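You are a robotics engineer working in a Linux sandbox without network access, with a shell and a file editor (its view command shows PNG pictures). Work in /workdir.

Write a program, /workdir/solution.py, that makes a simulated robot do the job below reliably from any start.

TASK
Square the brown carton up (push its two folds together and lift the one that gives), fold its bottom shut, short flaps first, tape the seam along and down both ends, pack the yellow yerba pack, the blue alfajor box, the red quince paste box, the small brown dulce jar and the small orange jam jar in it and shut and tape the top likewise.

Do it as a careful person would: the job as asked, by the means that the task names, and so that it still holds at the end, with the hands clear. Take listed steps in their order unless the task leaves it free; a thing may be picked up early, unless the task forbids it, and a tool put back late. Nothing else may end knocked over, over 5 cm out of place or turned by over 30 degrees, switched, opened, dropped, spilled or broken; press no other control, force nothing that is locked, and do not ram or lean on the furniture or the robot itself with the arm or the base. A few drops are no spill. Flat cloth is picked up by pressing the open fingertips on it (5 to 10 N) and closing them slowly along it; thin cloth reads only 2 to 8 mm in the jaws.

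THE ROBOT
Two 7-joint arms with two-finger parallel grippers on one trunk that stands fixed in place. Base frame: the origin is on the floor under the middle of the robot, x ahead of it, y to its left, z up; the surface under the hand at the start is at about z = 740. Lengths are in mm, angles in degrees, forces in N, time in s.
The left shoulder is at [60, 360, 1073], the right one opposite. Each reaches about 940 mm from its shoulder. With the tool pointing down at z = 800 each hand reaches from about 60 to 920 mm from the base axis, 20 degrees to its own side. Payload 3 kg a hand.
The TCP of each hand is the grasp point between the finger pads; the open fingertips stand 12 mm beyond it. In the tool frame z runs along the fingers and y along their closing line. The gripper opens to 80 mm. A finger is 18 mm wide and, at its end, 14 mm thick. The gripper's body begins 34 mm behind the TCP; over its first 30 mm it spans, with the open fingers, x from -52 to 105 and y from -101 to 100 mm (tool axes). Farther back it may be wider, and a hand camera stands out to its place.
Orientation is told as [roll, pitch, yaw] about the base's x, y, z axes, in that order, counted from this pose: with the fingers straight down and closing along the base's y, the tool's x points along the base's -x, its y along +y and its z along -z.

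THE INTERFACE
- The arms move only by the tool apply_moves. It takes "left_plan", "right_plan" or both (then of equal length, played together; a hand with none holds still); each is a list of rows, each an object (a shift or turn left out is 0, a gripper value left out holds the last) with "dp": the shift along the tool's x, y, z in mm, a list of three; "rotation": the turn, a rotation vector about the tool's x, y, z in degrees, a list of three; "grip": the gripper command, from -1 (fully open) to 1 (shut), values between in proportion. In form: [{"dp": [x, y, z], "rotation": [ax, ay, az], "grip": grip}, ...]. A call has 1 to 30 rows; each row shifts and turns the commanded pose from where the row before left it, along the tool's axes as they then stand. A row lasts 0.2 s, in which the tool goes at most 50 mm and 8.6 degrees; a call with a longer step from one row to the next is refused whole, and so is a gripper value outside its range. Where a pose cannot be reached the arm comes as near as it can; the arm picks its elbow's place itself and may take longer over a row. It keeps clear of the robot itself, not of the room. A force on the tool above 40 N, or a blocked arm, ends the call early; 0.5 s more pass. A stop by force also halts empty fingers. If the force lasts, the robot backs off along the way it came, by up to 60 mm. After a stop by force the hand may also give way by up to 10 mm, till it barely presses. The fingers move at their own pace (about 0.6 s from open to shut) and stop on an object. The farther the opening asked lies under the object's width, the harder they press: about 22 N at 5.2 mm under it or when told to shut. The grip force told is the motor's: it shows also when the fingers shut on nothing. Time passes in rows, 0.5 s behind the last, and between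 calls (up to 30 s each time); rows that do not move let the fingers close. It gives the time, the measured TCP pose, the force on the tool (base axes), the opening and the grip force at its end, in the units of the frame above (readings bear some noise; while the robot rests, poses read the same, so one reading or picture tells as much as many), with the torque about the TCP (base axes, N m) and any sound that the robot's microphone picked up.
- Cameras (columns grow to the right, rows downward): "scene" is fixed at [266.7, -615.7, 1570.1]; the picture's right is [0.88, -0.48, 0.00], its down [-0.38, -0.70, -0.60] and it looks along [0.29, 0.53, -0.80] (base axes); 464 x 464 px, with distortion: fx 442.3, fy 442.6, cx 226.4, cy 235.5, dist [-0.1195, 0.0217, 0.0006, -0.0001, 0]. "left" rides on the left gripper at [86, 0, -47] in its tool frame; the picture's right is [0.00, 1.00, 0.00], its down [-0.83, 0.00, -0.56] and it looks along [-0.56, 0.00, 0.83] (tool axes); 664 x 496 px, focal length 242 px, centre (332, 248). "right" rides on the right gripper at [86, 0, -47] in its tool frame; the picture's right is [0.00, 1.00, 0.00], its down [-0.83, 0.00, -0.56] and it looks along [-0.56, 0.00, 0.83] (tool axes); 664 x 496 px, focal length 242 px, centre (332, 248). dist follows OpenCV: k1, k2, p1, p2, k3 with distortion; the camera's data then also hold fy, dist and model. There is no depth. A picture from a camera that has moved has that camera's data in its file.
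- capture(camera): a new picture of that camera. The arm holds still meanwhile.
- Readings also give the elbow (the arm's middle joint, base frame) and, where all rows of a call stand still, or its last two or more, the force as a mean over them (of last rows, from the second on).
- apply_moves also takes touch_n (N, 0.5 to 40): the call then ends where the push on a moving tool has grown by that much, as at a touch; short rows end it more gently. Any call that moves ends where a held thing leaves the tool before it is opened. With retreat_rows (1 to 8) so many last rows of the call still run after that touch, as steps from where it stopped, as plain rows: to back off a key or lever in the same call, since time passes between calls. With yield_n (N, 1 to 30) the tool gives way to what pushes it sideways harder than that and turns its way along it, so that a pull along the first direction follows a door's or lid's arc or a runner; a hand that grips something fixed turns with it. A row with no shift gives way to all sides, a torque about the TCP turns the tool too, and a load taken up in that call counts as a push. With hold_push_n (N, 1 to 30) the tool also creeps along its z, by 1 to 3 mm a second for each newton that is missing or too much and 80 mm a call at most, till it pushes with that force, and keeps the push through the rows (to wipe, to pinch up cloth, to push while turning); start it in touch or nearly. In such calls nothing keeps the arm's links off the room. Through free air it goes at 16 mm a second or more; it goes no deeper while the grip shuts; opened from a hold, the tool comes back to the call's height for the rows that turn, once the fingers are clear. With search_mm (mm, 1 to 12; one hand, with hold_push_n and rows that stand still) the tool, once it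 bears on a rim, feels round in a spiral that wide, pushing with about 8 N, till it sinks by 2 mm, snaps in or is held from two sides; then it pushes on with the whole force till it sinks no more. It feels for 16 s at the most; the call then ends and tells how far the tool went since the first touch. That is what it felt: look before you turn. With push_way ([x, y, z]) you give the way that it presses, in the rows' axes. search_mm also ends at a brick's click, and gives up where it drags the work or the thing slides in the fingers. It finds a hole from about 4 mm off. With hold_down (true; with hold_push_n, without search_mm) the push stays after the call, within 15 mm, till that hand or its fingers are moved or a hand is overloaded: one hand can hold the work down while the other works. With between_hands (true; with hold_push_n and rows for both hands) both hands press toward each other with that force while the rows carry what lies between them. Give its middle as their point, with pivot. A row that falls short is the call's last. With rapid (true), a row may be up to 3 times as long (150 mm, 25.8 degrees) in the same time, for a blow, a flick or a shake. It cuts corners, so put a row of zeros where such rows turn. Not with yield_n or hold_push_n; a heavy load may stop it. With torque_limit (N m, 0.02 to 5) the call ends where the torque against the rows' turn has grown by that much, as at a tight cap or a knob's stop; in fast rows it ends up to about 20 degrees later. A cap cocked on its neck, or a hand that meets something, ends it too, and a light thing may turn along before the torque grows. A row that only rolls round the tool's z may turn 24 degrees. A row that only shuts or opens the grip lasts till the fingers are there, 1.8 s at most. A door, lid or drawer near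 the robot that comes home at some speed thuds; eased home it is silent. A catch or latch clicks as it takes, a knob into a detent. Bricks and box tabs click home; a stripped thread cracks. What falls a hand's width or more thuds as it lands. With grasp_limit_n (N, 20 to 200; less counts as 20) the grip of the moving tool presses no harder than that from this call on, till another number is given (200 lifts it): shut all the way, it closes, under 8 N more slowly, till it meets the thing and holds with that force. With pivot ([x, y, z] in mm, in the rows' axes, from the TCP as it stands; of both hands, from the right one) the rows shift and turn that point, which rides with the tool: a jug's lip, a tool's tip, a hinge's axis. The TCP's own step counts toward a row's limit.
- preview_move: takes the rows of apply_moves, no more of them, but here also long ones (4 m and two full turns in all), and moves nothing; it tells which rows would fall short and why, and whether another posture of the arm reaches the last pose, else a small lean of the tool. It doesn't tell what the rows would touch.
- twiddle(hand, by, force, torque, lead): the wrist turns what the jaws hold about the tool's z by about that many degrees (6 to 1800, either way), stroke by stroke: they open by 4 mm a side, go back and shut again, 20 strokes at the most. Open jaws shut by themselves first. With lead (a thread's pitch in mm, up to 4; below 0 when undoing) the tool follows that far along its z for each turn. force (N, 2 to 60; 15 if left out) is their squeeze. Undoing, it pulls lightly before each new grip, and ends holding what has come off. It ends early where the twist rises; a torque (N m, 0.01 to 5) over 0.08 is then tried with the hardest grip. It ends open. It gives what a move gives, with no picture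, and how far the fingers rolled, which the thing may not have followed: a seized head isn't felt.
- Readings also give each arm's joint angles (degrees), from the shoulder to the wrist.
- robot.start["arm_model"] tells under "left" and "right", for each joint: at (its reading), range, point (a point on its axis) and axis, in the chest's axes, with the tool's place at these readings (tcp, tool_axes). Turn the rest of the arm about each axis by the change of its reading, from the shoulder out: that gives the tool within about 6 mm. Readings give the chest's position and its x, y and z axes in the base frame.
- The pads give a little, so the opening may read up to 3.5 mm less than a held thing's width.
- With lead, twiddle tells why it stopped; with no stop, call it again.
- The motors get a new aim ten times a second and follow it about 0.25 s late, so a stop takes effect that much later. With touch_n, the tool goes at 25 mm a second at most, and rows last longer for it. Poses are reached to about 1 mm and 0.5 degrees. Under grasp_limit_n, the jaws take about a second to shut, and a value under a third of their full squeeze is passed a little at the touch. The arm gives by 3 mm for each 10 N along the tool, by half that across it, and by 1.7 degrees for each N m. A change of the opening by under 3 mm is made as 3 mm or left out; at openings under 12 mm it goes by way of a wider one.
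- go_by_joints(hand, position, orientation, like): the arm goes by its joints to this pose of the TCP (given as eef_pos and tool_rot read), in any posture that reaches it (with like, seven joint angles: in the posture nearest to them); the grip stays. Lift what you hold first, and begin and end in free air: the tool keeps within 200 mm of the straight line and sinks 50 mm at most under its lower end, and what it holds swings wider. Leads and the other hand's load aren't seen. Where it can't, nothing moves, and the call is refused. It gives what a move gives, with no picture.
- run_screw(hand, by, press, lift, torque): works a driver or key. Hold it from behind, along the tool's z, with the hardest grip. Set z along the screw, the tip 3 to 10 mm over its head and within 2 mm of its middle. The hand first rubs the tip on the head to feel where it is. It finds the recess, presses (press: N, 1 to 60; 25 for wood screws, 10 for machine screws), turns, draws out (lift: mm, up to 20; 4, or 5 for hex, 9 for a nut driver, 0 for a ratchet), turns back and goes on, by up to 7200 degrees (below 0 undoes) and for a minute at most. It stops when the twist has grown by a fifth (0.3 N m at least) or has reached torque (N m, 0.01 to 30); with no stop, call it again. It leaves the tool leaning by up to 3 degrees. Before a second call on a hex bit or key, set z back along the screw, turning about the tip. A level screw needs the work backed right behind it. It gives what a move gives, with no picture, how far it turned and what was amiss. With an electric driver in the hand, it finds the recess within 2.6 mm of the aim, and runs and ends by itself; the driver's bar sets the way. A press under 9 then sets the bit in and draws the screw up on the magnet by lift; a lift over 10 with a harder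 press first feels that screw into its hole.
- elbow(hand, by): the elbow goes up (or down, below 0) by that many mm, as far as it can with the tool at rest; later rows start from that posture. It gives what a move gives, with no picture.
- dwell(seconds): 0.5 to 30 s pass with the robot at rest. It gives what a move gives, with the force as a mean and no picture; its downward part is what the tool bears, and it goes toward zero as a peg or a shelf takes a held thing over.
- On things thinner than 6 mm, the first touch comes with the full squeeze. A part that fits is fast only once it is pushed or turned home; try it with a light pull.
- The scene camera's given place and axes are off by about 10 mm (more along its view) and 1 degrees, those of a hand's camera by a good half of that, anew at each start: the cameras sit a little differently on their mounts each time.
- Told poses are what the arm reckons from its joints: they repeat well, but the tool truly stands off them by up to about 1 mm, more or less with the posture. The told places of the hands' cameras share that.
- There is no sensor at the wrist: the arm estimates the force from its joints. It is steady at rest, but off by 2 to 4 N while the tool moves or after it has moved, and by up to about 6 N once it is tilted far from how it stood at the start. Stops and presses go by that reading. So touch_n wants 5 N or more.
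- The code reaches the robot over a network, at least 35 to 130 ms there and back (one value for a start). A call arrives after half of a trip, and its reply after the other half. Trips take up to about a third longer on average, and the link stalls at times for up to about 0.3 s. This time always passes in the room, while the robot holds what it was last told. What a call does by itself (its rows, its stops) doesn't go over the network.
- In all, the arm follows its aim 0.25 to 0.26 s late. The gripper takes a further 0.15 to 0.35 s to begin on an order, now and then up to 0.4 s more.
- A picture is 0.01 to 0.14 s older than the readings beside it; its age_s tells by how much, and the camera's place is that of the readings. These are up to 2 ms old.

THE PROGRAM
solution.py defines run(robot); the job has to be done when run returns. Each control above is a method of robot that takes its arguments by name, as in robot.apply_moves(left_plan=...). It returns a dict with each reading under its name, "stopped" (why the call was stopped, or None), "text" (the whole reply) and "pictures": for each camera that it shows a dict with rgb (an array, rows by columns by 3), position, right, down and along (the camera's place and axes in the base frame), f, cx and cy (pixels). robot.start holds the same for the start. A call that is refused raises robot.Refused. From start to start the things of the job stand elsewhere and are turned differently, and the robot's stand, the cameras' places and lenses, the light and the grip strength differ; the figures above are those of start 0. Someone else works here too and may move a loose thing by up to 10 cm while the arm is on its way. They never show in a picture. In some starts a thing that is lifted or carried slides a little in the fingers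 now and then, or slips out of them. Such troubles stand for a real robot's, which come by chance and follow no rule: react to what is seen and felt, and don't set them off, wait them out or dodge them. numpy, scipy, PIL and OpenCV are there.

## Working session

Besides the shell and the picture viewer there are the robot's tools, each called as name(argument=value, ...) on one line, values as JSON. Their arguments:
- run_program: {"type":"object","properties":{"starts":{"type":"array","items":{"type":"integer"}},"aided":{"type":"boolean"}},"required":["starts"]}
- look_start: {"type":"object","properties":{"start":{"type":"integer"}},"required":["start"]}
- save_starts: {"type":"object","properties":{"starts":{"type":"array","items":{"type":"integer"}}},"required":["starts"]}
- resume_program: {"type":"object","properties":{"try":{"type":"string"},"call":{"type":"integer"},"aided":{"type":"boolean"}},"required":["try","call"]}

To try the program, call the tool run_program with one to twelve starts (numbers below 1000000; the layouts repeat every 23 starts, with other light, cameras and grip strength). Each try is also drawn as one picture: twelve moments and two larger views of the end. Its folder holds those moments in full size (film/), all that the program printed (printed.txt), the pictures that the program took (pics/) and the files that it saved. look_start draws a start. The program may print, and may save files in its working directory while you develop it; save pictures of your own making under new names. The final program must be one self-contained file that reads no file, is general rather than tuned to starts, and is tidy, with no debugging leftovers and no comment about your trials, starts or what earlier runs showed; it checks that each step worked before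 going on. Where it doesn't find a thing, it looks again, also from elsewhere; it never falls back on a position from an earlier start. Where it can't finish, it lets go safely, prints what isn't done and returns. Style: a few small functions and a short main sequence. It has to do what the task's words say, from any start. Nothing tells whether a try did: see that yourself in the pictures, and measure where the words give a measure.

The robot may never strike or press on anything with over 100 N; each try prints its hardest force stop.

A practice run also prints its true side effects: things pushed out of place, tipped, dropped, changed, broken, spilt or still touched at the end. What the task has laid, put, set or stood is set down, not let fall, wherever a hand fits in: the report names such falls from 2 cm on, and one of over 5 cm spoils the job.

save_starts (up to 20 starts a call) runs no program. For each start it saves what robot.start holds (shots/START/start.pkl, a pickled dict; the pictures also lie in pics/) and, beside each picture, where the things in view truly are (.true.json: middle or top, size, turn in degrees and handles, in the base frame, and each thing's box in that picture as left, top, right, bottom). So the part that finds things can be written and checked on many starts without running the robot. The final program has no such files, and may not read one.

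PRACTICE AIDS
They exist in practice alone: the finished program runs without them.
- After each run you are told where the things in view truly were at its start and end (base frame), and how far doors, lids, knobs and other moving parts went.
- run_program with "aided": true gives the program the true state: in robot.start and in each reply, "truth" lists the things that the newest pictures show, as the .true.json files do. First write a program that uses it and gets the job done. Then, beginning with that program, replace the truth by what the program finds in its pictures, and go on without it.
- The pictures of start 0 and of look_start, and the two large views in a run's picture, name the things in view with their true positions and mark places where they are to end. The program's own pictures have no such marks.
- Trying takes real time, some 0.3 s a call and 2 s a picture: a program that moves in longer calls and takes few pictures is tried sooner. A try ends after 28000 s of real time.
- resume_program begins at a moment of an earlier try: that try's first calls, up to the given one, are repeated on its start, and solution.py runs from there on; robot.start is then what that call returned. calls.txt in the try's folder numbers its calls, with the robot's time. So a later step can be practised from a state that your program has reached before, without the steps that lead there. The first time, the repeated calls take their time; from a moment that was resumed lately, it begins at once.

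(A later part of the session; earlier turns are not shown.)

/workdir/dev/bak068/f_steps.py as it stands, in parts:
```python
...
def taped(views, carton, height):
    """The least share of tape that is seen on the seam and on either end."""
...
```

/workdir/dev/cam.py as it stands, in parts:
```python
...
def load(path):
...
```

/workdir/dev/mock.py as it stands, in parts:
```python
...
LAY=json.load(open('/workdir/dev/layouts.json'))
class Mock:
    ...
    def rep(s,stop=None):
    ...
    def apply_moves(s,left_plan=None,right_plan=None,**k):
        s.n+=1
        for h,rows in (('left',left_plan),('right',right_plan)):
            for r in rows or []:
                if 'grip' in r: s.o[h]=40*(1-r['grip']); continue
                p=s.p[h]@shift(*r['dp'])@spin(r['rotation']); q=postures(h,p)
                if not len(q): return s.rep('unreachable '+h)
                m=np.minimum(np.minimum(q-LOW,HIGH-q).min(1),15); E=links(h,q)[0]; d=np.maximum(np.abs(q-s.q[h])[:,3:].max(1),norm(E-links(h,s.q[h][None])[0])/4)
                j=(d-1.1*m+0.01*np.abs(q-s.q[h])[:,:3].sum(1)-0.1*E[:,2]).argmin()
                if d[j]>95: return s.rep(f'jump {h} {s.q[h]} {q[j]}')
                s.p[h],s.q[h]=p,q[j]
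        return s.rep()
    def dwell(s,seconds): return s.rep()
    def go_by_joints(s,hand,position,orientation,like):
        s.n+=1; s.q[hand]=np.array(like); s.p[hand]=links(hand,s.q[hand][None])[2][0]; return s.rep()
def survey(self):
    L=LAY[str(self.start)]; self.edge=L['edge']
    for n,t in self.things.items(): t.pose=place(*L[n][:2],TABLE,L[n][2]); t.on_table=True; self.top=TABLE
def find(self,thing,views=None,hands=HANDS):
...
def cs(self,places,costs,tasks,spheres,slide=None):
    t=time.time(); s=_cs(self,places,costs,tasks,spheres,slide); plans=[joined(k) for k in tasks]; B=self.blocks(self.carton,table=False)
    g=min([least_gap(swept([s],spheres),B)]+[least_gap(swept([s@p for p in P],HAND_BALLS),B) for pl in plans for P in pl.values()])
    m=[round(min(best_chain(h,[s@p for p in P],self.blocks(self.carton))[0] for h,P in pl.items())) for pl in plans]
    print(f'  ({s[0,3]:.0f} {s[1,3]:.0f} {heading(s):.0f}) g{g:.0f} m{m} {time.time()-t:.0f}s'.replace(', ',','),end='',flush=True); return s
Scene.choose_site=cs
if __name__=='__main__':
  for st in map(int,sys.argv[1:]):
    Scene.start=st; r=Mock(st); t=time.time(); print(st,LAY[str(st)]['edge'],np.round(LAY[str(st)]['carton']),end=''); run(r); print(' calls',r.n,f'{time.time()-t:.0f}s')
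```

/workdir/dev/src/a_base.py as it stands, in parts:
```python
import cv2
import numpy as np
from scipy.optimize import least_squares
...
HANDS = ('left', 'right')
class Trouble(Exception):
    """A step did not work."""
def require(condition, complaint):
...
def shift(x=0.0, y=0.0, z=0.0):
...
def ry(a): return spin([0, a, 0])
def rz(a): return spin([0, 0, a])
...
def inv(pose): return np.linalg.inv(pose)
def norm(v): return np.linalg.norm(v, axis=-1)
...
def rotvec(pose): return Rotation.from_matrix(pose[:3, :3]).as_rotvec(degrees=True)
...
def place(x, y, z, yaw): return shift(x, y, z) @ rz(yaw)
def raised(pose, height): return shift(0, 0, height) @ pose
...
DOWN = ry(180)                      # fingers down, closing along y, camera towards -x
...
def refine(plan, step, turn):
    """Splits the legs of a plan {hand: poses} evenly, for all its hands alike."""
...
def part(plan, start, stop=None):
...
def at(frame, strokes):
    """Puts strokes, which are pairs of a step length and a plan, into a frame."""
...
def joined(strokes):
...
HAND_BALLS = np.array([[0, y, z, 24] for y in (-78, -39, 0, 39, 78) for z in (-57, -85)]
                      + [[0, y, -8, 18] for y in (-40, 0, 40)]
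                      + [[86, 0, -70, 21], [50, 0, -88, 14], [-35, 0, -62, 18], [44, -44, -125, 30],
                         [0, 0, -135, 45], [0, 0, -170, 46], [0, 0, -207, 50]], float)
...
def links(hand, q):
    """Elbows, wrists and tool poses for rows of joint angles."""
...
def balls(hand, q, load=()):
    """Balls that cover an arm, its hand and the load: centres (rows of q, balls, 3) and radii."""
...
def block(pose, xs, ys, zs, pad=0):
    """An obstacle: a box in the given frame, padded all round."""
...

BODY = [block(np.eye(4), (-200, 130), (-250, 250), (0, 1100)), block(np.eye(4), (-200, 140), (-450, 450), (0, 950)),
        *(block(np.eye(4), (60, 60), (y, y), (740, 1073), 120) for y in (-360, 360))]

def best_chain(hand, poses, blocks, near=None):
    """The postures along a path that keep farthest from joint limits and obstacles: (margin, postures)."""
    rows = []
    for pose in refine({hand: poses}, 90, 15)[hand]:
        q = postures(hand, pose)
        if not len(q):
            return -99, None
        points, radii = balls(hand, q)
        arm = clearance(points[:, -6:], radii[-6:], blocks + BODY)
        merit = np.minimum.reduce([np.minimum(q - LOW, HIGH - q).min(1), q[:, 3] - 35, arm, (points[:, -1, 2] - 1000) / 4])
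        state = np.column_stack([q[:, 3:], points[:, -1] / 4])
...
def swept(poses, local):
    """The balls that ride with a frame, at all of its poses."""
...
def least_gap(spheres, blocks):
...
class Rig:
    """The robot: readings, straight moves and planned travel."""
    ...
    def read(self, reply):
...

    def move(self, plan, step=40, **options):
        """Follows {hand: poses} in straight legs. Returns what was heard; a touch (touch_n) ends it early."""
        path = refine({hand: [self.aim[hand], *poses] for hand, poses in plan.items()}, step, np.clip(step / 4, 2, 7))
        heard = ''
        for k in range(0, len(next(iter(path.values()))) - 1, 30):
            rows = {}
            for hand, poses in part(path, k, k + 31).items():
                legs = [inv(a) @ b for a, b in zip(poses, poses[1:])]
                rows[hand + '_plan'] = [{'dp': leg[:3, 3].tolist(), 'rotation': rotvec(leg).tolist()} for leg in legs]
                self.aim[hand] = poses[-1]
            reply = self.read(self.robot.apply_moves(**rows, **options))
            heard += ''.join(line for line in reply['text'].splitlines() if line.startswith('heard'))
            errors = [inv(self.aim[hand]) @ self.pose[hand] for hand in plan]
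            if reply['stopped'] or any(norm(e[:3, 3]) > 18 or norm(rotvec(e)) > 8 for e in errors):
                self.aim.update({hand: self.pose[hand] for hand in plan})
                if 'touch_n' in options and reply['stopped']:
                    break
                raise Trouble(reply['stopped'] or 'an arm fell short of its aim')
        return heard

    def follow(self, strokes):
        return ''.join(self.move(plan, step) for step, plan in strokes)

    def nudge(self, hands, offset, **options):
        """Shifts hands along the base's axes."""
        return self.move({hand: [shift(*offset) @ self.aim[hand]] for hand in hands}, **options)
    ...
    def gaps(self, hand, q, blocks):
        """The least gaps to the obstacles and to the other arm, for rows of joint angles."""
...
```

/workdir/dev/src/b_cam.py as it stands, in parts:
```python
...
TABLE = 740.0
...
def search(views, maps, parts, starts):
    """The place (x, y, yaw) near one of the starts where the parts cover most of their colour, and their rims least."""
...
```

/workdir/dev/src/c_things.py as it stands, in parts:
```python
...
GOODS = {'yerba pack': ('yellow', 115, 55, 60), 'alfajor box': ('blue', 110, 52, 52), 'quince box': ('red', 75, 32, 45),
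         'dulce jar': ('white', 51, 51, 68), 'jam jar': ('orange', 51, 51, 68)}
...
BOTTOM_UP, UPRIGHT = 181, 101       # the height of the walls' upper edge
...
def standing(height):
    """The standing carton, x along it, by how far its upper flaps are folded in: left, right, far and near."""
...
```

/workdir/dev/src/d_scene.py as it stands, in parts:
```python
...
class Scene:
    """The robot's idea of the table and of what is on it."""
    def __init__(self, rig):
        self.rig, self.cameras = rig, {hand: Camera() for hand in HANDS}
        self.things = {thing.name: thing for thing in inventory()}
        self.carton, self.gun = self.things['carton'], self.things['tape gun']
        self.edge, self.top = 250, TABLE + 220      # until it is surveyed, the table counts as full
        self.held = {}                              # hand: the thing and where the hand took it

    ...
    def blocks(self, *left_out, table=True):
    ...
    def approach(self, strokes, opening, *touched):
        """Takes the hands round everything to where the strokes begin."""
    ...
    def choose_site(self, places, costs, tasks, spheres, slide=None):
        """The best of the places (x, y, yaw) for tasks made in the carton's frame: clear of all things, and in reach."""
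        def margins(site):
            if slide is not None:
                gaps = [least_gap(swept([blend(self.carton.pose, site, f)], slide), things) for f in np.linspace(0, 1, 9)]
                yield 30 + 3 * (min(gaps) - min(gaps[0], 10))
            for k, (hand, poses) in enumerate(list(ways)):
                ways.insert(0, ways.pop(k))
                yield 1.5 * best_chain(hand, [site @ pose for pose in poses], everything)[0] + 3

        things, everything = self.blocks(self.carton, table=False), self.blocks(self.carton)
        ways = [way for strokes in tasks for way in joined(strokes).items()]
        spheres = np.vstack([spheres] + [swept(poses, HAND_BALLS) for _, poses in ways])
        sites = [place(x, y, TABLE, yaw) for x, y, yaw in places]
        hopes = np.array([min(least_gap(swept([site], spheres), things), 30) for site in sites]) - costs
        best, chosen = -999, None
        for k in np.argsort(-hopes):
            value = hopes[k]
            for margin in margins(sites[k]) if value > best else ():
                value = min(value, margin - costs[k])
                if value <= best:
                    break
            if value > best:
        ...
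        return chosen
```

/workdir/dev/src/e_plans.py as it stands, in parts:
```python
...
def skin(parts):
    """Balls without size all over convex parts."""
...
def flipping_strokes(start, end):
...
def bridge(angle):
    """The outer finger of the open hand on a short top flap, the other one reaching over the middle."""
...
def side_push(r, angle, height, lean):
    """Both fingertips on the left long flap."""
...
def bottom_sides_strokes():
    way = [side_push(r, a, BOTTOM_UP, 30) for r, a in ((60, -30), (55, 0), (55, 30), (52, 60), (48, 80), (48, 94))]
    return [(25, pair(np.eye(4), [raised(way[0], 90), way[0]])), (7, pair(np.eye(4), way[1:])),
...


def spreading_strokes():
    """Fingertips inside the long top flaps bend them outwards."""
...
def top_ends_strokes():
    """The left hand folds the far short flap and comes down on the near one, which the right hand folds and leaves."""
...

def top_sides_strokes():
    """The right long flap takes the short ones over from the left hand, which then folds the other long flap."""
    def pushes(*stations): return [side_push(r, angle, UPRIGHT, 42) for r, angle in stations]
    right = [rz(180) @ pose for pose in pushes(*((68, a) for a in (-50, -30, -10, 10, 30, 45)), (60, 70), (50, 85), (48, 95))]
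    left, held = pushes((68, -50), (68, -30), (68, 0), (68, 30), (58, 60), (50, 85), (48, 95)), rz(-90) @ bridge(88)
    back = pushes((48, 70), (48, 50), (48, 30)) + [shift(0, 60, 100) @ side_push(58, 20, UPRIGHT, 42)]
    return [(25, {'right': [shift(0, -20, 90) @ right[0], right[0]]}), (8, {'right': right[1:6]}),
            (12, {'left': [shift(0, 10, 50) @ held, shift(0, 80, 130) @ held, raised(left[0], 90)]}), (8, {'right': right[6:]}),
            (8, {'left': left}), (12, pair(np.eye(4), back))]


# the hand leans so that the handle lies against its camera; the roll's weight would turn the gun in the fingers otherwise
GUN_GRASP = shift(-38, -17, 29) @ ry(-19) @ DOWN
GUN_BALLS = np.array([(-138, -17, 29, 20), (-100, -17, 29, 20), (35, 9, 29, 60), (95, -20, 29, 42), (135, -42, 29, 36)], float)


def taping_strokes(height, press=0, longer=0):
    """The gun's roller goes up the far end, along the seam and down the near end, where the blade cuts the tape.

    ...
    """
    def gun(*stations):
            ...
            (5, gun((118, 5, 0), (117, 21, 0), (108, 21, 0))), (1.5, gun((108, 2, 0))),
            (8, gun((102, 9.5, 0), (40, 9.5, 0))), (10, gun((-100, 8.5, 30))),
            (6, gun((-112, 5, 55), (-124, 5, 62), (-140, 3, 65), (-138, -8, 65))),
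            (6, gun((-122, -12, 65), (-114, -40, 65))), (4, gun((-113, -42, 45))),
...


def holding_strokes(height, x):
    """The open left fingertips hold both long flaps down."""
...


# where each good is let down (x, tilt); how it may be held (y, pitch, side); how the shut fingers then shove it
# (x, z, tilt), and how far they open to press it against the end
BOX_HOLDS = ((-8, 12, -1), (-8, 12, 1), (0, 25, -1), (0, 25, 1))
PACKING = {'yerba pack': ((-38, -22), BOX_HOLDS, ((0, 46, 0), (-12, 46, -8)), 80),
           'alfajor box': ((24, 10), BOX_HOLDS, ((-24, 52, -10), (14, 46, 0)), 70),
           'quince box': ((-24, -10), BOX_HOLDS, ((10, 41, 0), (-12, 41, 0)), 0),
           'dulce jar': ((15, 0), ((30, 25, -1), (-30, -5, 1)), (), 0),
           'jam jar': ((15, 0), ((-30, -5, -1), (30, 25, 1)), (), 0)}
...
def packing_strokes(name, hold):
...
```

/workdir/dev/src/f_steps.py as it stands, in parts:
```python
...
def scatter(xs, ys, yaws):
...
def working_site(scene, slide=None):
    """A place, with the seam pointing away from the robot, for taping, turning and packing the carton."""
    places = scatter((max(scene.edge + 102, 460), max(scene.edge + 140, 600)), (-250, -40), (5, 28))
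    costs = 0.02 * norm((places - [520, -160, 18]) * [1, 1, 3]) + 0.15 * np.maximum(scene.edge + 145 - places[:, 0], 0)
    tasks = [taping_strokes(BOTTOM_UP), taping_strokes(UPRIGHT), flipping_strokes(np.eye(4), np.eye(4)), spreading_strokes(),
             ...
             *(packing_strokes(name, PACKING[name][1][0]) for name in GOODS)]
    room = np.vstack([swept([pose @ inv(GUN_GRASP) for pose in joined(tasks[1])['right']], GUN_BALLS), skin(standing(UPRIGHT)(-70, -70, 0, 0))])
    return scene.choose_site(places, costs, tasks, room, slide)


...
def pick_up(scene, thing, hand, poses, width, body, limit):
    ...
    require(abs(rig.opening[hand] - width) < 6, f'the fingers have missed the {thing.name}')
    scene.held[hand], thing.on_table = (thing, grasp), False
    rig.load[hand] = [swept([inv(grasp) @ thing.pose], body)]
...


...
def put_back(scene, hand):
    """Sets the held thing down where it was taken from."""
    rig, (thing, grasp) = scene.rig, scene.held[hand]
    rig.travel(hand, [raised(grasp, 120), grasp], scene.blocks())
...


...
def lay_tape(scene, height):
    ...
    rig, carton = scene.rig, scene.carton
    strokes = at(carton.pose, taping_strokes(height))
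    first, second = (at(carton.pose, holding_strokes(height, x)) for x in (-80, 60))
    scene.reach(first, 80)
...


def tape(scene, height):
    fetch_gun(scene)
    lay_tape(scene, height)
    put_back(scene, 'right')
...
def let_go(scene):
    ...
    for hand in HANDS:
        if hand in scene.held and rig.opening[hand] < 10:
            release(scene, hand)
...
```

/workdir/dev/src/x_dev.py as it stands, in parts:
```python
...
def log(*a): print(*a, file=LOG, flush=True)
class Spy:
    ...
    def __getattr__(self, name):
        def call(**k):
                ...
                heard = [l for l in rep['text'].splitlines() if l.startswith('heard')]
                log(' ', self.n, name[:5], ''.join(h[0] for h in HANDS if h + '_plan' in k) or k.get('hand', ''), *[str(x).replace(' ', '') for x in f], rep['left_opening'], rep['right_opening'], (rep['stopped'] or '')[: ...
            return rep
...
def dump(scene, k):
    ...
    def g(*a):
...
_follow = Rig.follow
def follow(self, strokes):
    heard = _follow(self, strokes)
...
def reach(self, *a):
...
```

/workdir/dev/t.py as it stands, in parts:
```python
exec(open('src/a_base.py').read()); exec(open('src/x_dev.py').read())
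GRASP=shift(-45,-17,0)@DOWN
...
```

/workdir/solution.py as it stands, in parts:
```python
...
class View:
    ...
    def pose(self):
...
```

```bash
cd /workdir/dev; cat > q9.py <<'E'
from rp import *
import pickle
S=pickle.load(open('/workdir/shots/0/start.pkl','rb'))
print([ (j['range']) for j in S['arm_model']['right']['joints']] if 'joints' in S['arm_model']['right'] else S['arm_model']['right'])
for h,q in (('right',[-56,6,55,165,-50,0,-65]),('left',[37,38,15,103,93,3,-110]),('left',[-18,80,76,108,-104,39,32]),('left',[50,42,0,88,-3,56,-15])):
    q=np.array([q],float); e,w,T=links(h,q); P,R=balls(h,q); line=np.linspace(w[0],e[0],40)
    d=norm(P[0,:-6,None]-line).min(1)-R[:-6]
    print(h,'elbow',e[0],'wrist',w[0],'tcp',T[0,:3,3],'z',T[0,:3,2].round(2)*100,'hand-forearm axis gaps',d.round())
E
python3 q9.py; grep -h -o "stopped in row[^;]*" ../runs/0[5-7]*/log.txt | sed 's/row [0-9]*//; s/at [0-9]* N//' | sort | uniq -c | sort -rn | cut -c1-150
```

```text
{'at': [8.15, -7.15, 5.77, 124.75, 0.84, 62.39, 13.49], 'range': [[-164.0, 164.0], [-99.0, 99.0], [-164.0, 164.0], [6.0, 174.0], [-164.0, 164.0], [-33.0, 179.0], [-209.0, 119.0]], 'point': [[60.0, -360.0, 0.0], [60.0, -360.0, 0.0], [21.1, -365.6, 313.5], [100.5, -345.8, 323.8], [468.2, -256.3, 218.7], [468.2, -256.3, 218.7], [553.8, -235.8, 111.7]], 'axis': [[0.0, 0.0, 1.0], [-0.1418, 0.9899, 0.0], [-0.1232, -0.0176, 0.9922], [-0.2398, 0.9707, -0.0125], [0.8614, 0.2068, -0.4639], [-0.2332, 0.9724, 0.0004], [-0.0005, 0.0003, -1.0]], 'slides': [False, False, False, False, False, False, False], 'tcp': [553.7, -235.7, 11.7], 'tool_axes': [[-1.0, 0.0, 0.0005], [0.0, 1.0, 0.0003], [-0.0005, 0.0003, -1.0]]}
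right elbow [ 160.8 -388.6 1382.3] wrist [ 319.1 -361.  1023.9] tcp [ 417.6 -279.4  838.9] z [ 20.   8. -98.] hand-forearm axis gaps [197. 179. 171. 150. 150. 126. 136. 110. 131. 104. 217. 200. 188. 145. 130. 163. 119.  69.  49.  38.]
left elbow [ 252.7  188.1 1273. ] wrist [ 427.3  -70.8 1034.7] tcp [ 551.9 -138.1  860. ] z [ 29. -60. -75.] hand-forearm axis gaps [129. 102. 135. 109. 150. 126. 171. 151. 198. 180. 188. 200. 218. 177. 152. 149.  87.  69.  49.  38.]
left elbow [ 384.   381.1 1108.2] wrist [ 479.1   13.4 1008.2] tcp [ 506.4 -177.   891.5] z [ 23. -57. -79.] hand-forearm axis gaps [185. 166. 164. 143. 150. 126. 144. 119. 146. 122. 212. 200. 195. 124. 116. 170.  96.  69.  49.  38.]
left elbow [ 235.3  151.1 1252.6] wrist [ 458.5 -114.9 1069. ] tcp [ 505.8 -161.3  854.1] z [ -3.  11. -99.] hand-forearm axis gaps [157. 135. 149. 126. 150. 126. 159. 137. 176. 156. 199. 200. 207. 118. 112. 172.  64.  69.  49.  38.]
     53 stopped in  (right hand): the force on the tool changed by as much as was asked
     25 stopped in  (left hand): the force on the tool changed by as much as was asked
     12 stopped in  (left hand): the arm was blocked
      8 stopped in  (right hand): the force on the tool passed its limit  (the readings are from after the stop)
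      8 stopped in  (left hand): the force on the tool passed its limit  (the readings are from after the stop)
      6 stopped in  (right hand): the arm was blocked (hand on something outside)
      6 stopped in  (left hand): the held thing left the tool
```

```bash
cd /workdir/runs; grep -E '^ *(55[89]|56[0-9]|57[0-4])\b' 072_start12/calls.txt | cut -c1-110 | tail -8; echo; grep -E '^ *(56[0-4])\b' 072_start15/calls.txt | cut -c1-110;  echo; grep -E '^ *(60[4-6])\b' 072_start15/calls.txt | cut -c1-110; grep -A40 '^STEP 14' 072_start13/log.txt | grep 'apply' | tail -14 | cut -c1-70
```

```text
567 855.3 s apply_moves
568 861.9 s apply_moves
569 862.8 s apply_moves
570 864.8 s apply_moves
571 866.0 s apply_moves
572 872.6 s apply_moves
573 874.2 s apply_moves
574 875.8 s dwell

560 812.2 s apply_moves
561 818.8 s apply_moves
562 819.6 s apply_moves
563 822.0 s apply_moves
564 823.8 s dwell

604 876.2 s apply_moves
605 877.0 s apply_moves
606 882.1 s apply_moves
  590 apply r [1,1,3] [-1,2,0] 80.0 49.9 
  593 apply r [1,1,3] [-2,2,0] 80.0 49.9 
  594 apply r [1,1,3] [-1,3,0] 80.0 49.9 
  595 apply r [1,2,2] [-2,-4,2] 80.0 49.9 
  596 apply l [2,0,1] [-2,-3,2] 80.0 49.9 
  597 apply l [-1,0,0] [-2,-3,2] 80.0 49.9 
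  598 apply r [-1,0,0] [-6,8,14] 80.0 49.9 
  599 apply l [-1,0,0] [-6,8,14] 49.9 49.9 
  600 apply l [-5,8,5] [-4,4,13] 49.9 49.9 
  601 apply l [-3,4,12] [-4,4,13] 49.9 49.9 
  602 apply lr [0,-1,0] [-3,3,0] 49.9 49.9 
  603 apply l [0,-1,0] [-3,3,0] 80.0 49.9 
  606 apply l [-2,-1,0] [-4,4,0] 80.0 49.9 
  607 apply r [-2,-1,0] [-4,4,0] 80.0 80.0 
```

```bash
cd /workdir/dev; cat > addlay.py <<'E'
import json,pickle,glob,sys,numpy as np
L=json.load(open('layouts.json'))
for f in glob.glob('/workdir/runs/*/state1.pkl'):
    st=int(f.split('start')[1].split('/')[0])%23
    if str(st) in L: continue
    S=pickle.load(open(f,'rb')); L[str(st)]={'edge':int(S['edge']),**{n:[float(p[0,3]),float(p[1,3]),float(np.degrees(np.arctan2(p[1,0],p[0,0])))] for n,(p,s) in S['things'].items()}}
json.dump(L,open('layouts.json','w'))
for k in sorted(L,key=lambda k:L[k]['edge']): print(k,L[k]['edge'],*[np.round(L[k][n]).astype(int).tolist() for n in ('leaflet','tray','tape gun')])
E
python3 addlay.py; ls ../shots
```

```text
17 200 [628, -241, 1] [498, 152, -71] [399, -552, -16]
9 202 [628, -243, 6] [571, 172, 101] [423, -575, 16]
0 298 [717, -251, -3] [640, 170, 76] [507, -537, -13]
10 346 [823, -330, -10] [657, 93, 169] [574, -655, 9]
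2 348 [805, -305, 0] [709, 69, -112] [579, -635, 0]
8 348 [791, -272, 2] [627, 184, 124] [578, -529, 7]
15 348 [772, -336, -11] [564, 123, -97] [537, -605, -17]
12 348 [806, -207, 0] [738, 187, -10] [580, -534, 0]
14 350 [780, -202, 0] [540, 84, -77] [550, -625, 20]
6 398 [870, -47, 4] [667, 175, 95] [591, -530, 14]
3 400 [857, -309, 0] [572, 92, 158] [630, -635, 0]
7 446 [931, -233, -7] [656, 90, -128] [670, -659, 22]
13 446 [910, -275, -9] [742, 165, -120] [637, -629, -1]
5 448 [884, -287, 6] [664, 219, -106] [667, -528, -2]
11 448 [937, -287, 10] [753, 93, -8] [652, -667, -9]
16 448 [880, -309, 15] [663, 55, 0] [674, -648, 8]
1 496 [981, -260, -6] [749, 187, 65] [686, -588, 11]
4 496 [958, -334, -4] [821, 115, 155] [732, -639, 23]
0
1
10
11
12
13
14
15
16
17
18
19
2
20
21
22
3
4
5
6
7
8
9
```

```bash
cd /workdir/dev; python3 - <<'E'
import json,glob
for s in range(18,23):
    D={}
    for f in glob.glob(f'/workdir/shots/{s}/pics/*.true.json'):
        for t in json.load(open(f))['things']: D[t['name']]=t
    print(s,[(n[-7:],[round(v) for v in D[n]['centre'][:2]],D[n]['yaw']) for n in ('brown carton','carton leaflet','green parts tray','red tape gun') if n in D])
E
python3 - <<'E'
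p='/workdir/dev/src/e_plans.py'; s=open(p).read()
a=s.index('def top_sides_strokes'); b=s.index('# the hand leans so')
s=s[:a]+'''def top_sides_strokes():
    """The right long flap takes the short ones over from the left hand, which then folds the other long flap.

    The fingertips rub down the flaps as they push, which keeps the carton from sliding away.
    """
    def pushes(lean, *stations): return [side_push(r, angle, UPRIGHT, lean) for r, angle in stations]
    def back(lean): return pushes(lean, (48, 70), (48, 50), (48, 30)) + [shift(0, 60, 100) @ side_push(58, 20, UPRIGHT, lean)]
    fold = (72, -50), (75, -30), (72, -10), (66, 10), (61, 30), (58, 45), (54, 70), (48, 89)
    right, left, held = [rz(180) @ pose for pose in pushes(42, *fold)], pushes(25, *fold), rz(-90) @ bridge(88)
    return [(25, {'right': [shift(0, -20, 90) @ right[0], right[0]]}), (8, {'right': right[1:6]}),
            (12, {'left': [shift(0, 10, 50) @ held, shift(0, 80, 130) @ held, raised(left[0], 90)]}), (8, {'right': right[6:]}),
            (8, {'left': left}), (12, {'left': back(25), 'right': [rz(180) @ pose for pose in back(42)]})]


'''+s[b:]
s=s.replace("(48, 80), (48, 94))]","(48, 80), (48, 91))]")
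open(p,'w').write(s)
E
cat > g1.py <<'E'
from mock import *
import itertools
from multiprocessing import Pool
st=sys.argv[1]; Scene.start=st; sc=Scene(None); survey(sc)
things, everything = sc.blocks(sc.carton, table=False), sc.blocks(sc.carton)
cols=[block(np.eye(4), (60, 60), (y, y), (740, 1073), 100) for y in (-360, 360)]
BODY[:2]=[block(np.eye(4), (-200, 140), (-450, 450), (0, 750))]
tasks = dict(tb=taping_strokes(BOTTOM_UP), tu=taping_strokes(UPRIGHT), fl=flipping_strokes(np.eye(4), np.eye(4)), sp=spreading_strokes(),
             te=top_ends_strokes() + top_sides_strokes()[2:5:2], ts=top_sides_strokes()[:2], ho=holding_strokes(BOTTOM_UP, 60),
             **{name[:2]:packing_strokes(name, PACKING[name][1][0]) for name in GOODS})
ways=[(k,)+w for k,t in tasks.items() for w in joined(t).items()]
S={k+h[0]:np.vstack([swept(p,HAND_BALLS)]+([swept([x@inv(GUN_GRASP) for x in p],GUN_BALLS)] if k in('tb','tu') else [])) for k,h,p in ways}
S['box']=skin(standing(UPRIGHT)(-70, -70, 0, 0))
def f(p):
    site=place(p[0],p[1],TABLE,p[2]); g={k:least_gap(swept([site],s),things+cols) for k,s in S.items()}; kg=min(g,key=g.get)
    if g[kg]<-10: return (-99,p,'')
    m={k+h[0]:best_chain(h,[site@x for x in P],everything)[0] for k,h,P in ways}; o=sorted(m,key=m.get)[:3]
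    return (min(g[kg],1.5*m[o[0]]+3),p,f'gap {kg} {g[kg]:.0f} '+' '.join(f'{k}{m[k]:.0f}' for k in o))
R=Pool(2).map(f,list(itertools.product(range(380,501,20),range(-280,1,40),(20,28,36,44,52))))
for y in (20,28,36,44,52):
    for r in sorted([r for r in R if r[1][2]==y])[::-1][:2]: print(round(r[0]),r[1:])
E
time python3 g1.py 17; python3 g1.py 9
```

```text
18 [(' carton', [564, -245], -81.0), ('ts tray', [746, 24], 90.0)]
19 [(' carton', [651, -203], -90.0), ('ts tray', [672, 156], 13.0)]
20 [(' carton', [617, -158], -88.0), ('ts tray', [679, 165], 56.0)]
21 [(' carton', [669, -41], -96.0), ('ts tray', [828, 281], 8.0)]
22 []
-99 ((500, 0, 20), '')
-99 ((500, -40, 20), '')
-99 ((500, 0, 28), '')
-99 ((500, -40, 28), '')
-4 ((460, -40, 36), 'gap fll -4 fll3 tur5 tbr6')
-8 ((440, -40, 36), 'gap tur -8 fll0 tur4 tbr4')
-99 ((500, 0, 44), '')
-99 ((500, -40, 44), '')
-5 ((420, -280, 52), 'gap flr -5 ter1 fll15 hol19')
-5 ((400, -120, 52), 'gap box -2 ter-6 fll7 tbr18')
-99 ((500, 0, 20), '')
-99 ((500, -40, 20), '')
-99 ((500, 0, 28), '')
-99 ((500, -40, 28), '')
-2 ((460, -40, 36), 'gap box -2 fll3 tur5 tbr6')
-8 ((480, -40, 36), 'gap flr -8 fll5 tur9 tbr9')
-99 ((500, 0, 44), '')
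-99 ((500, -40, 44), '')
4 ((420, -280, 52), 'gap flr 11 ter1 fll15 hol19')
-2 ((440, -280, 52), 'gap flr -2 ter5 fll13 hol19')
real	0m8.182s
user	0m15.687s
sys	0m0.087s
```

```bash
cd /workdir/dev; python3 - <<'E'
s=open('g1.py').read()
s=s.replace("ways=[","""F=flipping_strokes(np.eye(4), np.eye(4)); tasks.update(f0=F[:4],f1=F[5:],bs=bottom_sides_strokes()); keep=sys.argv[2].split(',')
tasks={k:t for k,t in tasks.items() if k in keep}
ways=[""",1)
s=s.replace("S['box']=skin(standing(UPRIGHT)(-70, -70, 0, 0))","S['box']=skin(standing(UPRIGHT)(-70, -70, 0, 0) if 'sp' in keep else standing(BOTTOM_UP)(0,0,0,0))")
s=s.replace("range(380,501,20),range(-280,1,40),(20,28,36,44,52)","range(380,521,15),range(-320,41,20),Y").replace("for y in (20,28,36,44,52):","for y in Y:").replace("R=Pool","Y=(12,20,28,36,44,52,60)\nR=Pool").replace("[::-1][:2]: print(","[::-1][:1]: r[0]>-99 and print(")
open('g1.py','w').write(s)
E
for st in 17 9; do echo A $st; python3 g1.py $st tb,ho,f0,bs; echo B $st; python3 g1.py $st tu,sp,te,ts,ho,ye,al,qu,du,ja; done
```

```text
A 17
-9 ((500, -240, 28), 'gap box -9 f0l0 tbr18 hol28')
8 ((395, -320, 36), 'gap f0r 10 f0l3 tbr24 bsr25')
30 ((380, -320, 44), 'gap f0r 30 hol19 f0l20 bsr25')
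32 ((395, -180, 52), 'gap tbr 33 hol19 f0l21 tbr21')
28 ((380, -280, 60), 'gap f0r 28 f0l17 hol19 bsr28')
B 17
-5 ((500, 0, 12), 'gap box -5 tur-5 ter14 yel19')
-10 ((515, 20, 20), 'gap box -10 tur0 ter18 tel20')
0 ((485, -280, 28), 'gap box -0 ter4 hol14 tur18')
9 ((470, -300, 36), 'gap box 14 ter4 hol15 jal19')
15 ((470, -160, 44), 'gap box 15 ter8 tur21 tel25')
21 ((470, -300, 52), 'gap box 21 ter12 hol19 jal19')
21 ((455, -280, 60), 'gap tsr 21 ter12 hol19 jal32')
A 9
-8 ((485, -100, 28), 'gap box -8 tbr6 f0l13 bsl25')
6 ((395, -300, 36), 'gap f0r 13 f0l2 tbr21 bsr25')
30 ((395, -300, 44), 'gap f0r 42 f0l18 hol19 bsr27')
32 ((425, -320, 52), 'gap f0r 32 hol19 f0l21 bsr35')
35 ((380, -180, 60), 'gap f0r 35 f0l25 tbr28 bsr31')
B 9
-4 ((500, 20, 12), 'gap box -4 tur4 ter16 yel19')
-10 ((515, 20, 20), 'gap box -10 tur0 ter18 tel20')
1 ((485, -280, 28), 'gap tur 1 ter4 hol14 tur18')
9 ((470, -300, 36), 'gap box 19 ter4 hol15 jal19')
14 ((470, -300, 44), 'gap box 19 ter8 jal19 hol21')
21 ((470, -300, 52), 'gap box 22 ter12 hol19 jal19')
24 ((470, -300, 60), 'gap tsr 24 ter16 jal19 hol19')
```

```bash
cd /workdir/dev; sed -i 's/Y=(12,20,28,36,44,52,60)/Y=(20,30,40,50,60,70,80)/; s/range(380,521,15)/range(max(380,sc.edge+100),max(521,sc.edge+200),20)/' g1.py; for st in 17 0 3 1; do echo A $st; python3 g1.py $st tb,ho,f0,bs | cut -c1-70; echo B $st; python3 g1.py $st f1,tu,sp,te,ts,ho,ye,al,qu,du,ja| cut -c1-70; done
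```

```text
A 17
-10 ((500, -180, 30), 'gap box -10 f0l2 tbr18 bsl35')
19 ((400, -320, 40), 'gap f0r 27 f0l11 hol23 bsr27')
32 ((400, -220, 50), 'gap f0r 37 hol19 f0l20 tbr25')
28 ((380, -280, 60), 'gap f0r 28 f0l17 hol19 bsr28')
8 ((380, -260, 70), 'gap f0r 8 f0l9 hol19 bsr31')
-4 ((380, -240, 80), 'gap f0r -4 f0l11 hol21 bsl23')
B 17
-10 ((500, -200, 30), 'gap box -10 f1l0 ter8 tur18')
6 ((460, -300, 40), 'gap f1r 12 f1l2 ter4 hol22')
13 ((440, -320, 50), 'gap f1r 16 ter7 jal18 hol19')
0 ((380, -320, 60), 'gap f1l 5 ter-2 spr18 hol19')
A 0
-5 ((518, -160, 20), 'gap tbr -5 tbr5 f0l22 bsl39')
21 ((518, -100, 30), 'gap tbr 28 tbr12 f0l13 bsl29')
15 ((398, -280, 40), 'gap f0r 17 f0l8 tbr22 hol23')
32 ((458, -300, 50), 'gap f0r 41 hol19 f0l20 bsr41')
34 ((398, -120, 60), 'gap tbr 53 f0l21 bsl22 tbr25')
34 ((438, -80, 70), 'gap f0r 35 f0l21 bsl22 tbr26')
21 ((418, -60, 80), 'gap f0r 42 f0l12 hol19 tbr23')
B 0
-5 ((518, -160, 20), 'gap tur -5 tur3 ter9 yel21')
20 ((518, -100, 30), 'gap f1l 26 tur12 f1l15 ter15')
2 ((458, -280, 40), 'gap f1r 2 f1l1 ter3 hol27')
15 ((458, -160, 50), 'gap f1r 26 ter8 f1l10 hol23')
23 ((438, -60, 60), 'gap f1r 23 ter13 tel17 f1l18')
22 ((418, -60, 70), 'gap f1r 22 ter14 tel18 f1l18')
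28 ((398, -40, 80), 'gap f1r 29 ter16 tel18 f1l18')
A 3
-1 ((540, -240, 20), 'gap tbr 4 hol-3 tbr18 f0l19')
11 ((560, -220, 30), 'gap box 13 f0l6 hol12 tbr19')
26 ((500, -280, 50), 'gap box 83 f0l15 hol19 tbr32')
32 ((500, -220, 60), 'gap box 36 hol19 f0l21 tbr25')
14 ((500, -200, 70), 'gap box 26 f0r7 tbr18 hol19')
B 3
0 ((540, -220, 20), 'gap f1l 0 ter11 hol15 tur16')
6 ((540, -240, 30), 'gap f1l 9 f1l2 hol11 ter14')
26 ((500, -280, 50), 'gap tur 58 ter15 f1l16 hol19')
30 ((500, -260, 60), 'gap tur 35 ter18 f1r18 hol19')
A 1
20 ((596, -160, 20), 'gap tbr 71 tbr11 hol15 f0l31')
B 1
21 ((596, -160, 20), 'gap f1r 34 tur12 hol15 ter18')
```

```bash
cd /workdir/dev; cat src/a_base.py > ../solution.py; cat >> ../solution.py <<'E'
def run(robot):
    rig = Rig(robot)
    def pv(h, poses):
        P = [rig.pose[h], *poses]; legs = [inv(a) @ b for a, b in zip(P, P[1:])]
        t = robot.preview_move(**{h + '_plan': [{'dp': l[:3, 3].tolist(), 'rotation': rotvec(l).tolist()} for l in legs]})['text']
        print(h, poses[-1][:3, 3], t[:260].replace('\n', ' '))
    pv('left', [shift(300, 0, 1000) @ DOWN, shift(100, 0, 1000) @ DOWN, shift(0, 0, 1000) @ DOWN])
    pv('left', [shift(300, 0, 850) @ DOWN, shift(150, 0, 850) @ DOWN, shift(50, 0, 850) @ DOWN, shift(50, 0, 780) @ DOWN, shift(50, 0, 720) @ DOWN])
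    pv('left', [shift(400, 0, 1000) @ rz(-40) @ ry(-70) @ DOWN, shift(330, -130, 850) @ rz(-40) @ ry(-76) @ DOWN, shift(250, -130, 850) @ rz(-40) @ ry(-76) @ DOWN])
E
```

```text
(no output)
```

run_program(starts=[22], aided=true)

```text
start 22: the program ran to its end; ended at 0 s after 3 calls; force stops 0; side effects: none; picture: runs/073_start22/film.png
truly, at the start (base frame, mm): yellow yerba pack middle [772.0, 74.0, 775.0], turned -99.0 degrees; brown carton inside top [537.0, -256.0, 823.0], turned -84.0 degrees; blue alfajor box middle [862.0, 59.0, 771.0], turned -99.0 degrees; red quince paste box middle [638.0, 97.0, 767.0], turned -99.0 degrees; small brown dulce jar middle [706.0, 138.0, 779.0], turned -99.0 degrees; small orange jam jar middle [689.0, 35.0, 779.0], turned -99.0 degrees; brown carton back bottom flap middle [506.0, -420.0, 751.0], turned to 0.0 degrees (shut 90.0, open 0.0); alfajor middle [470.0, 828.0, 889.0], turned 0.0 degrees; dessert plate middle [440.0, 828.0, 875.0], turned 0.0 degrees; brown carton back wall middle [597.0, -410.0, 751.0], turned to 178.0 degrees (shut 90.0, open 0.0); brown carton front bottom flap middle [490.0, -260.0, 742.0], turned to 0.0 degrees (shut 90.0, open 0.0); brown carton left bottom flap middle [490.0, -220.0, 748.0], turned to 0.0 degrees (shut 90.0, open 0.0); brown carton left wall middle [577.0, -211.0, 748.0], turned to 2.0 degrees (shut 90.0, open 0.0); brown carton back top flap middle [688.0, -401.0, 751.0], turned to 0.0 degrees (shut 90.0, open 0.0); brown carton front top flap middle [672.0, -242.0, 742.0], turned to 0.0 degrees (shut 90.0, open 0.0); brown carton left top flap middle [664.0, -202.0, 748.0], turned to 0.0 degrees (shut 90.0, open 0.0)
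truly, at the end (base frame, mm): yellow yerba pack middle [772.0, 74.0, 775.0], turned -99.0 degrees; brown carton inside top [537.0, -256.0, 823.0], turned -84.0 degrees; blue alfajor box middle [862.0, 59.0, 771.0], turned -99.0 degrees; red quince paste box middle [638.0, 97.0, 767.0], turned -99.0 degrees; small brown dulce jar middle [706.0, 138.0, 779.0], turned -99.0 degrees; small orange jam jar middle [689.0, 35.0, 779.0], turned -99.0 degrees; brown carton back bottom flap middle [506.0, -420.0, 751.0], turned to 0.0 degrees (shut 90.0, open 0.0); alfajor middle [470.0, 828.0, 889.0], turned 0.0 degrees; dessert plate middle [440.0, 828.0, 875.0], turned 0.0 degrees; brown carton back wall middle [597.0, -410.0, 751.0], turned to 178.0 degrees (shut 90.0, open 0.0); brown carton front bottom flap middle [490.0, -260.0, 742.0], turned to 0.0 degrees (shut 90.0, open 0.0); brown carton left bottom flap middle [490.0, -220.0, 748.0], turned to 0.0 degrees (shut 90.0, open 0.0); brown carton left wall middle [577.0, -211.0, 748.0], turned to 2.0 degrees (shut 90.0, open 0.0); brown carton back top flap middle [688.0, -401.0, 751.0], turned to 0.0 degrees (shut 90.0, open 0.0); brown carton front top flap middle [672.0, -242.0, 742.0], turned to 0.0 degrees (shut 90.0, open 0.0); brown carton left top flap middle [664.0, -202.0, 748.0], turned to 0.0 degrees (shut 90.0, open 0.0)
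truly, parts that move: brown carton back bottom flap turns from 90 (shut) to 0 (open) degrees: 0 at the start, 0 to 0 on the way, 0 at the end; brown carton back wall turns from 90 (shut) to 0 (open) degrees: 178 at the start, 178 to 178 on the way, 178 at the end; brown carton front bottom flap turns from 90 (shut) to 0 (open) degrees: 0 at the start, 0 to 0 on the way, 0 at the end; brown carton left bottom flap turns from 90 (shut) to 0 (open) degrees: 0 at the start, 0 to 0 on the way, 0 at the end; brown carton left wall turns from 90 (shut) to 0 (open) degrees: 2 at the start, 2 to 2 on the way, 2 at the end; brown carton back top flap turns from 90 (shut) to 0 (open) degrees: 0 at the start, 0 to 0 on the way, 0 at the end; brown carton front top flap turns from 90 (shut) to 0 (open) degrees: 0 at the start, 0 to 0 on the way, 0 at the end; brown carton left top flap turns from 90 (shut) to 0 (open) degrees: 0 at the start, 0 to 0 on the way, 0 at the end
left [   0.    0. 1000.] every row is in reach
left [ 50.   0. 720.] left hand would fall short: row 5 (row 5: the arm would meet the robot's body; short by 37.0 mm and 0.0 degrees; no clear posture reaches the last pose from here)
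left [ 250. -130.  850.] left hand would fall short: row 2, 3 (row 2: the arm would meet the robot's body; short by 199.0 mm and 6.0 degrees; another posture of the arm reaches the last pose)
```

```bash
cd /workdir/dev; python3 - <<'E'
def sub(p, old, new):
    s=open(p).read(); assert s.count(old)==1,(p,old,s.count(old)); open(p,'w').write(s.replace(old,new))
def between(p, a, b, new):
    s=open(p).read(); i=s.index(a); j=s.index(b,i); open(p,'w').write(s[:i]+new+s[j:])
A,D,E,F=('src/'+n+'.py' for n in ('a_base','d_scene','e_plans','f_steps'))
sub(A,"import cv2\n","import re\n\nimport cv2\n")
between(A,"BODY = [","\n\ndef best_chain","""BODY = [block(np.eye(4), (-200, 140), (-450, 450), (0, 760)),
        *(block(np.eye(4), (60, 60), (y, y), (740, 1073), 115) for y in (-360, 360))]
""")
between(A,"    def move(self","    def follow(",'''    def move(self, plan, step=40, **options):
        """Follows {hand: poses} in straight legs. Returns what was heard; a touch (touch_n) ends it early."""
        heard, hitches = '', 0
        while any(plan.values()):
            path = refine({hand: [self.aim[hand], *poses] for hand, poses in plan.items()}, step, np.clip(step / 4, 2, 7))
            rows, plan = {}, part(path, 31)
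            for hand, poses in part(path, 0, 31).items():
                legs = [inv(a) @ b for a, b in zip(poses, poses[1:])]
                rows[hand + '_plan'] = [{'dp': leg[:3, 3].tolist(), 'rotation': rotvec(leg).tolist()} for leg in legs]
                self.aim[hand] = poses[-1]
            reply = self.read(self.robot.apply_moves(**rows, **options))
            heard += ''.join(line for line in reply['text'].splitlines() if line.startswith('heard'))
            errors = [inv(self.aim[hand]) @ self.pose[hand] for hand in plan]
            if reply['stopped'] or any(norm(e[:3, 3]) > 18 or norm(rotvec(e)) > 8 for e in errors):
                self.aim = dict(self.pose)
                hitch = re.search(r'row (\\d+).*blocked', reply['stopped'] or '')
                if hitch and hitches < 2:           # an arm that is slow in changing its posture also counts as blocked
                    plan, hitches = part(path, int(hitch[1])), hitches + 1
                elif reply['stopped'] and 'touch_n' in options:
                    break
                else:
                    raise Trouble(reply['stopped'] or 'an arm fell short of its aim')
        return heard

''')
sub(D,"things, everything = self.blocks(self.carton, table=False), self.blocks(self.carton)","things, everything = self.blocks(self.carton, table=False) + BODY[1:], self.blocks(self.carton)")
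between(E,"def holding_strokes","\n\n# where each good",'''def holding_strokes(height):
    """The open left fingertips hold both long flaps down: first ahead of the gun and then, having let it by, behind it."""
    def over(*stations): return {'left': [shift(x, y, height + z) @ DOWN for x, y, z in stations]}
    return [(25, over((-80, 0, 100), (-80, 0, 70))), (8, over((-80, 0, 7.75))),
            (20, over((-80, 0, 55), (-80, 0, 100), (-60, 190, 110))),
            (25, over((60, 190, 110), (60, 0, 70), (60, 0, 30))), (8, over((60, 0, 7.75))), (20, over((60, 0, 100)))]
''')
sub(E,"""(10, gun((-100, 8.5, 30))),
            (6, gun((-112, 5, 55), (-124, 5, 62), (-140, 3, 65), (-138, -8, 65))),""","""(10, gun((-90, 8.5, 30), (-112, 5, 55))),
            (5, gun((-124, 5, 62), (-140, 3, 65), (-138, -8, 65))),""")
between(F,"    strokes = at(carton.pose, taping_strokes(height))\n","\n\ndef tape(",'''    strokes, holds = at(carton.pose, taping_strokes(height)), at(carton.pose, holding_strokes(height))
    scene.reach(holds, 80)
    rig.follow(holds[:2])
    scene.approach(strokes, None, carton)
    require(any('rip' in rig.follow(at(carton.pose, taping_strokes(height, press)[:2])) for press in (0, 5, 10)),
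            'the tape does not stick')
    rig.follow(strokes[2:3])
    rig.move(strokes[3][1], strokes[3][0], touch_n=7)
    longer = rig.pose['right'][2, 3] - strokes[3][1]['right'][0][2, 3] - 9.5     # the touch tells how the gun is held
    strokes = at(carton.pose, taping_strokes(height, longer=longer))
    rig.follow([holds[1], strokes[4], holds[2], strokes[5], *holds[3:5], *strokes[6:], holds[5]])
''')
sub(F,"scatter((max(scene.edge + 102, 460), max(scene.edge + 140, 600)), (-250, -40), (5, 28))","scatter((max(scene.edge + 102, 400), max(scene.edge + 140, 590)), (-330, -40), (10, 62))")
sub(F,"costs = 0.02 * norm((places - [520, -160, 18]) * [1, 1, 3]) + 0.15 * np.maximum(scene.edge + 145 - places[:, 0], 0)","costs = 0.02 * norm((places - [510, -180, 30]) * [1, 1, 3]) + 0.15 * np.maximum(scene.edge + 145 - places[:, 0], 0)")
sub(F,"holding_strokes(BOTTOM_UP, 60),","holding_strokes(BOTTOM_UP),")
sub(F,"    room = np.vstack([swept([pose @ inv(GUN_GRASP) for pose in joined(tasks[1])['right']], GUN_BALLS), skin(standing(UPRIGHT)(-70, -70, 0, 0))])","    guns = swept([pose @ inv(GUN_GRASP) for pose in joined(tasks[0] + tasks[1])['right']], GUN_BALLS)\n    room = np.vstack([guns, skin(standing(UPRIGHT)(-70, -70, 0, 0))])")
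sub(F,"scene.held[hand], thing.on_table = (thing, grasp), False","scene.held[hand], thing.on_table = (thing, grasp, rig.opening[hand]), False")
sub(F,"rig, (thing, grasp) = scene.rig, scene.held[hand]","rig, (thing, grasp, _) = scene.rig, scene.held[hand]")
sub(F,"if hand in scene.held and rig.opening[hand] < 10:","if hand in scene.held and rig.opening[hand] < scene.held[hand][2] - 6:")
sub(D,"# hand: the thing and where the hand took it","# hand: the thing, where the hand took it, and its width")
sub('src/x_dev.py',"log(' ', self.n, name[:5],","log(' ', self.n, name[:5], *[str(np.round(rep[h + '_joint angles']).astype(int).tolist()).replace(' ', '') for h in HANDS if h + '_plan' in k and name == 'apply_moves'],")
sub('mock.py',"                s.p[h],s.q[h]=p,q[j]\n        return s.rep()","""                s.p[h],s.q[h]=p,q[j]
        if hasattr(s,'rig'):
            s.rig.q=s.q; g=min(s.rig.gaps(h,s.q[h][None],[])[1][0] for h in HANDS); s.G[s.step]=min(s.G.get(s.step,99),round(g))
        return s.rep()""")
sub('mock.py',"    L=LAY[str(self.start)]; self.edge=L['edge']","    L=LAY[str(self.start)]; self.edge=L['edge']\n    if self.rig: self.rig.robot.rig=self.rig")
sub('mock.py',"if __name__==","""_succ=succeeds
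def succeeds(scene,name,*a):
    scene.rig.robot.step=name[:4]+name[-4:]; return _succ(scene,name,*a)
if __name__==""")
sub('mock.py',"t=time.time(); print(st,","r.G={}; t=time.time(); print(st,")
sub('mock.py',"print(' calls',r.n,","print({k:g for k,g in r.G.items() if g<25},")
sub('mock.py',"    print(f'  ({s[0,3]","    if len(tasks)>2 and slide is not None: print(f'  ({s[0,3]")
sub('mock.py',"end='',flush=True); return s","end='',flush=True)\n    return s")
E
cat > mk2.sh <<'E'
#!/bin/bash
cd /workdir/dev; printf '%s\n' "$@" | xargs -P2 -I{} sh -c 'python3 mock.py {} 2>&1 | tr "\n" " " | sed "s/The carton is packed and taped./OK/" | cut -c1-420; echo' | grep .
E
chmod +x mk2.sh; time ./mk2.sh 17 9 0 10 2 8 15 12 14 6 3 7 13 5 11 16 1 4
```

```text
9 202 [ 413. -165.   11.]  (435 -260 48) g8 m[33,31,4,27,2,44,19,46,52,49,49,43] 10sOK {'tapettom': 15, 'open top': 0, 'shut top': 13, 'tape top': 20} 31s 
17 200 [ 473. -175.   -4.]  (428 -263 48) g-2 m[32,31,5,25,1,43,19,46,52,49,49,44] 10sOK {'tapettom': -21, 'open top': 0, 'shut top': 12, 'tape top': 11} 33s 
0 298 [ 521. -183.  -34.]  (554 -167 25) g24 m[17,17,12,46,16,56,33,21,29,29,29,25] 14sOK {'tapettom': 20, 'shut top': 13, 'tape top': 20} 41s 
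10 346 [ 499. -237.   27.]  (483 -225 61) g25 m[32,38,18,39,16,48,19,49,52,50,50,44] 15sOK {'tapettom': -29, 'open top': -5, 'shut top': 13, 'tape top': 17} 40s 
8 348 [ 495. -171.    1.]  (494 -225 62) g34 m[26,33,18,42,18,43,17,49,51,49,50,42] 9sOK {'tapettom': -42, 'open top': -5, 'shut top': 13, 'tape top': -3} 27s 
2 348 [ 560. -235.    0.]  (494 -225 62) g43 m[26,33,18,42,18,43,17,49,51,49,50,42] 12sOK {'tapettom': -42, 'open top': -5, 'shut top': 13, 'tape top': -3} 34s 
15 348 [ 576. -165.   -1.]  (479 -178 62) g29 m[29,35,18,41,16,49,19,44,58,51,51,57] 11sOK {'tapettom': -31, 'open top': 0, 'shut top': 13, 'tape top': -1} 32s 
12 348 [ 560. -135.    0.]  (494 -225 62) g44 m[26,33,18,42,18,43,17,49,51,49,50,42] 16sOK {'tapettom': -46, 'open top': -5, 'shut top': 13, 'tape top': -3} 42s 
14 350 [ 586. -199.   -6.]  (486 -225 61) g32 m[31,36,18,40,17,47,19,49,52,50,50,44] 11sOK {'tapettom': -25, 'open top': -5, 'shut top': 13, 'tape top': 9} 31s 
6 398 [ 606. -113.  -13.]  (577 -141 24) g25 m[14,14,18,52,18,60,33,21,25,25,25,21] 14sOK {'tapettom': 20, 'shut top': 13, 'tape top': 20} 41s 
3 400 [ 610. -235.    0.]  (509 -236 58) g20 m[22,29,13,43,18,41,11,45,48,47,47,35] 12sOK {'tapettom': -47, 'open top': -5, 'shut top': 13, 'tape top': -14} 35s 
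7 446 [ 621. -280.    4.]  (570 -196 25) g20 m[18,18,11,48,18,59,16,21,29,25,29,25] 26sOK {'tapettom': 20, 'shut top': 13, 'tape top': 20} 63s 
13 446 [ 644. -177.   11.]  (569 -186 23) g55 m[17,17,16,48,18,58,19,21,25,25,29,21] 35sOK {'tapettom': 20, 'shut top': 13, 'tape top': 20} 78s 
5 448 [ 598. -124.   12.]  (574 -131 25) g26 m[14,15,18,51,18,61,37,21,25,25,29,25] 20sOK {'tapettom': 20, 'shut top': 13, 'tape top': 20} 51s 
11 448 [ 736. -260.   -1.]  (575 -186 20) g24 m[13,14,19,48,18,56,14,21,21,21,25,21] 26sOK {'tapettom': 20, 'shut top': 13, 'tape top': 20} 60s 
16 448 [ 662. -276.   26.]  (553 -219 19) g9 m[14,14,18,42,13,51,6,21,21,21,25,21] 16sOK {'tapettom': 20, 'shut top': 13, 'tape top': 20} 39s 
1 496 [ 747. -172.  -22.]  (604 -155 18) g36 m[8,9,28,55,18,62,12,17,21,21,21,21] 19sOK {'tapettom': 20, 'shut top': 13, 'tape top': 20} 47s 
4 496 [ 619. -287.   24.]  (604 -155 18) g46 m[8,9,28,55,18,62,12,17,21,21,21,21] 19sOK {'tapettom': 20, 'shut top': 13, 'tape top': 20} 46s 
real	6m31.697s
user	12m42.495s
sys	0m1.878s
```

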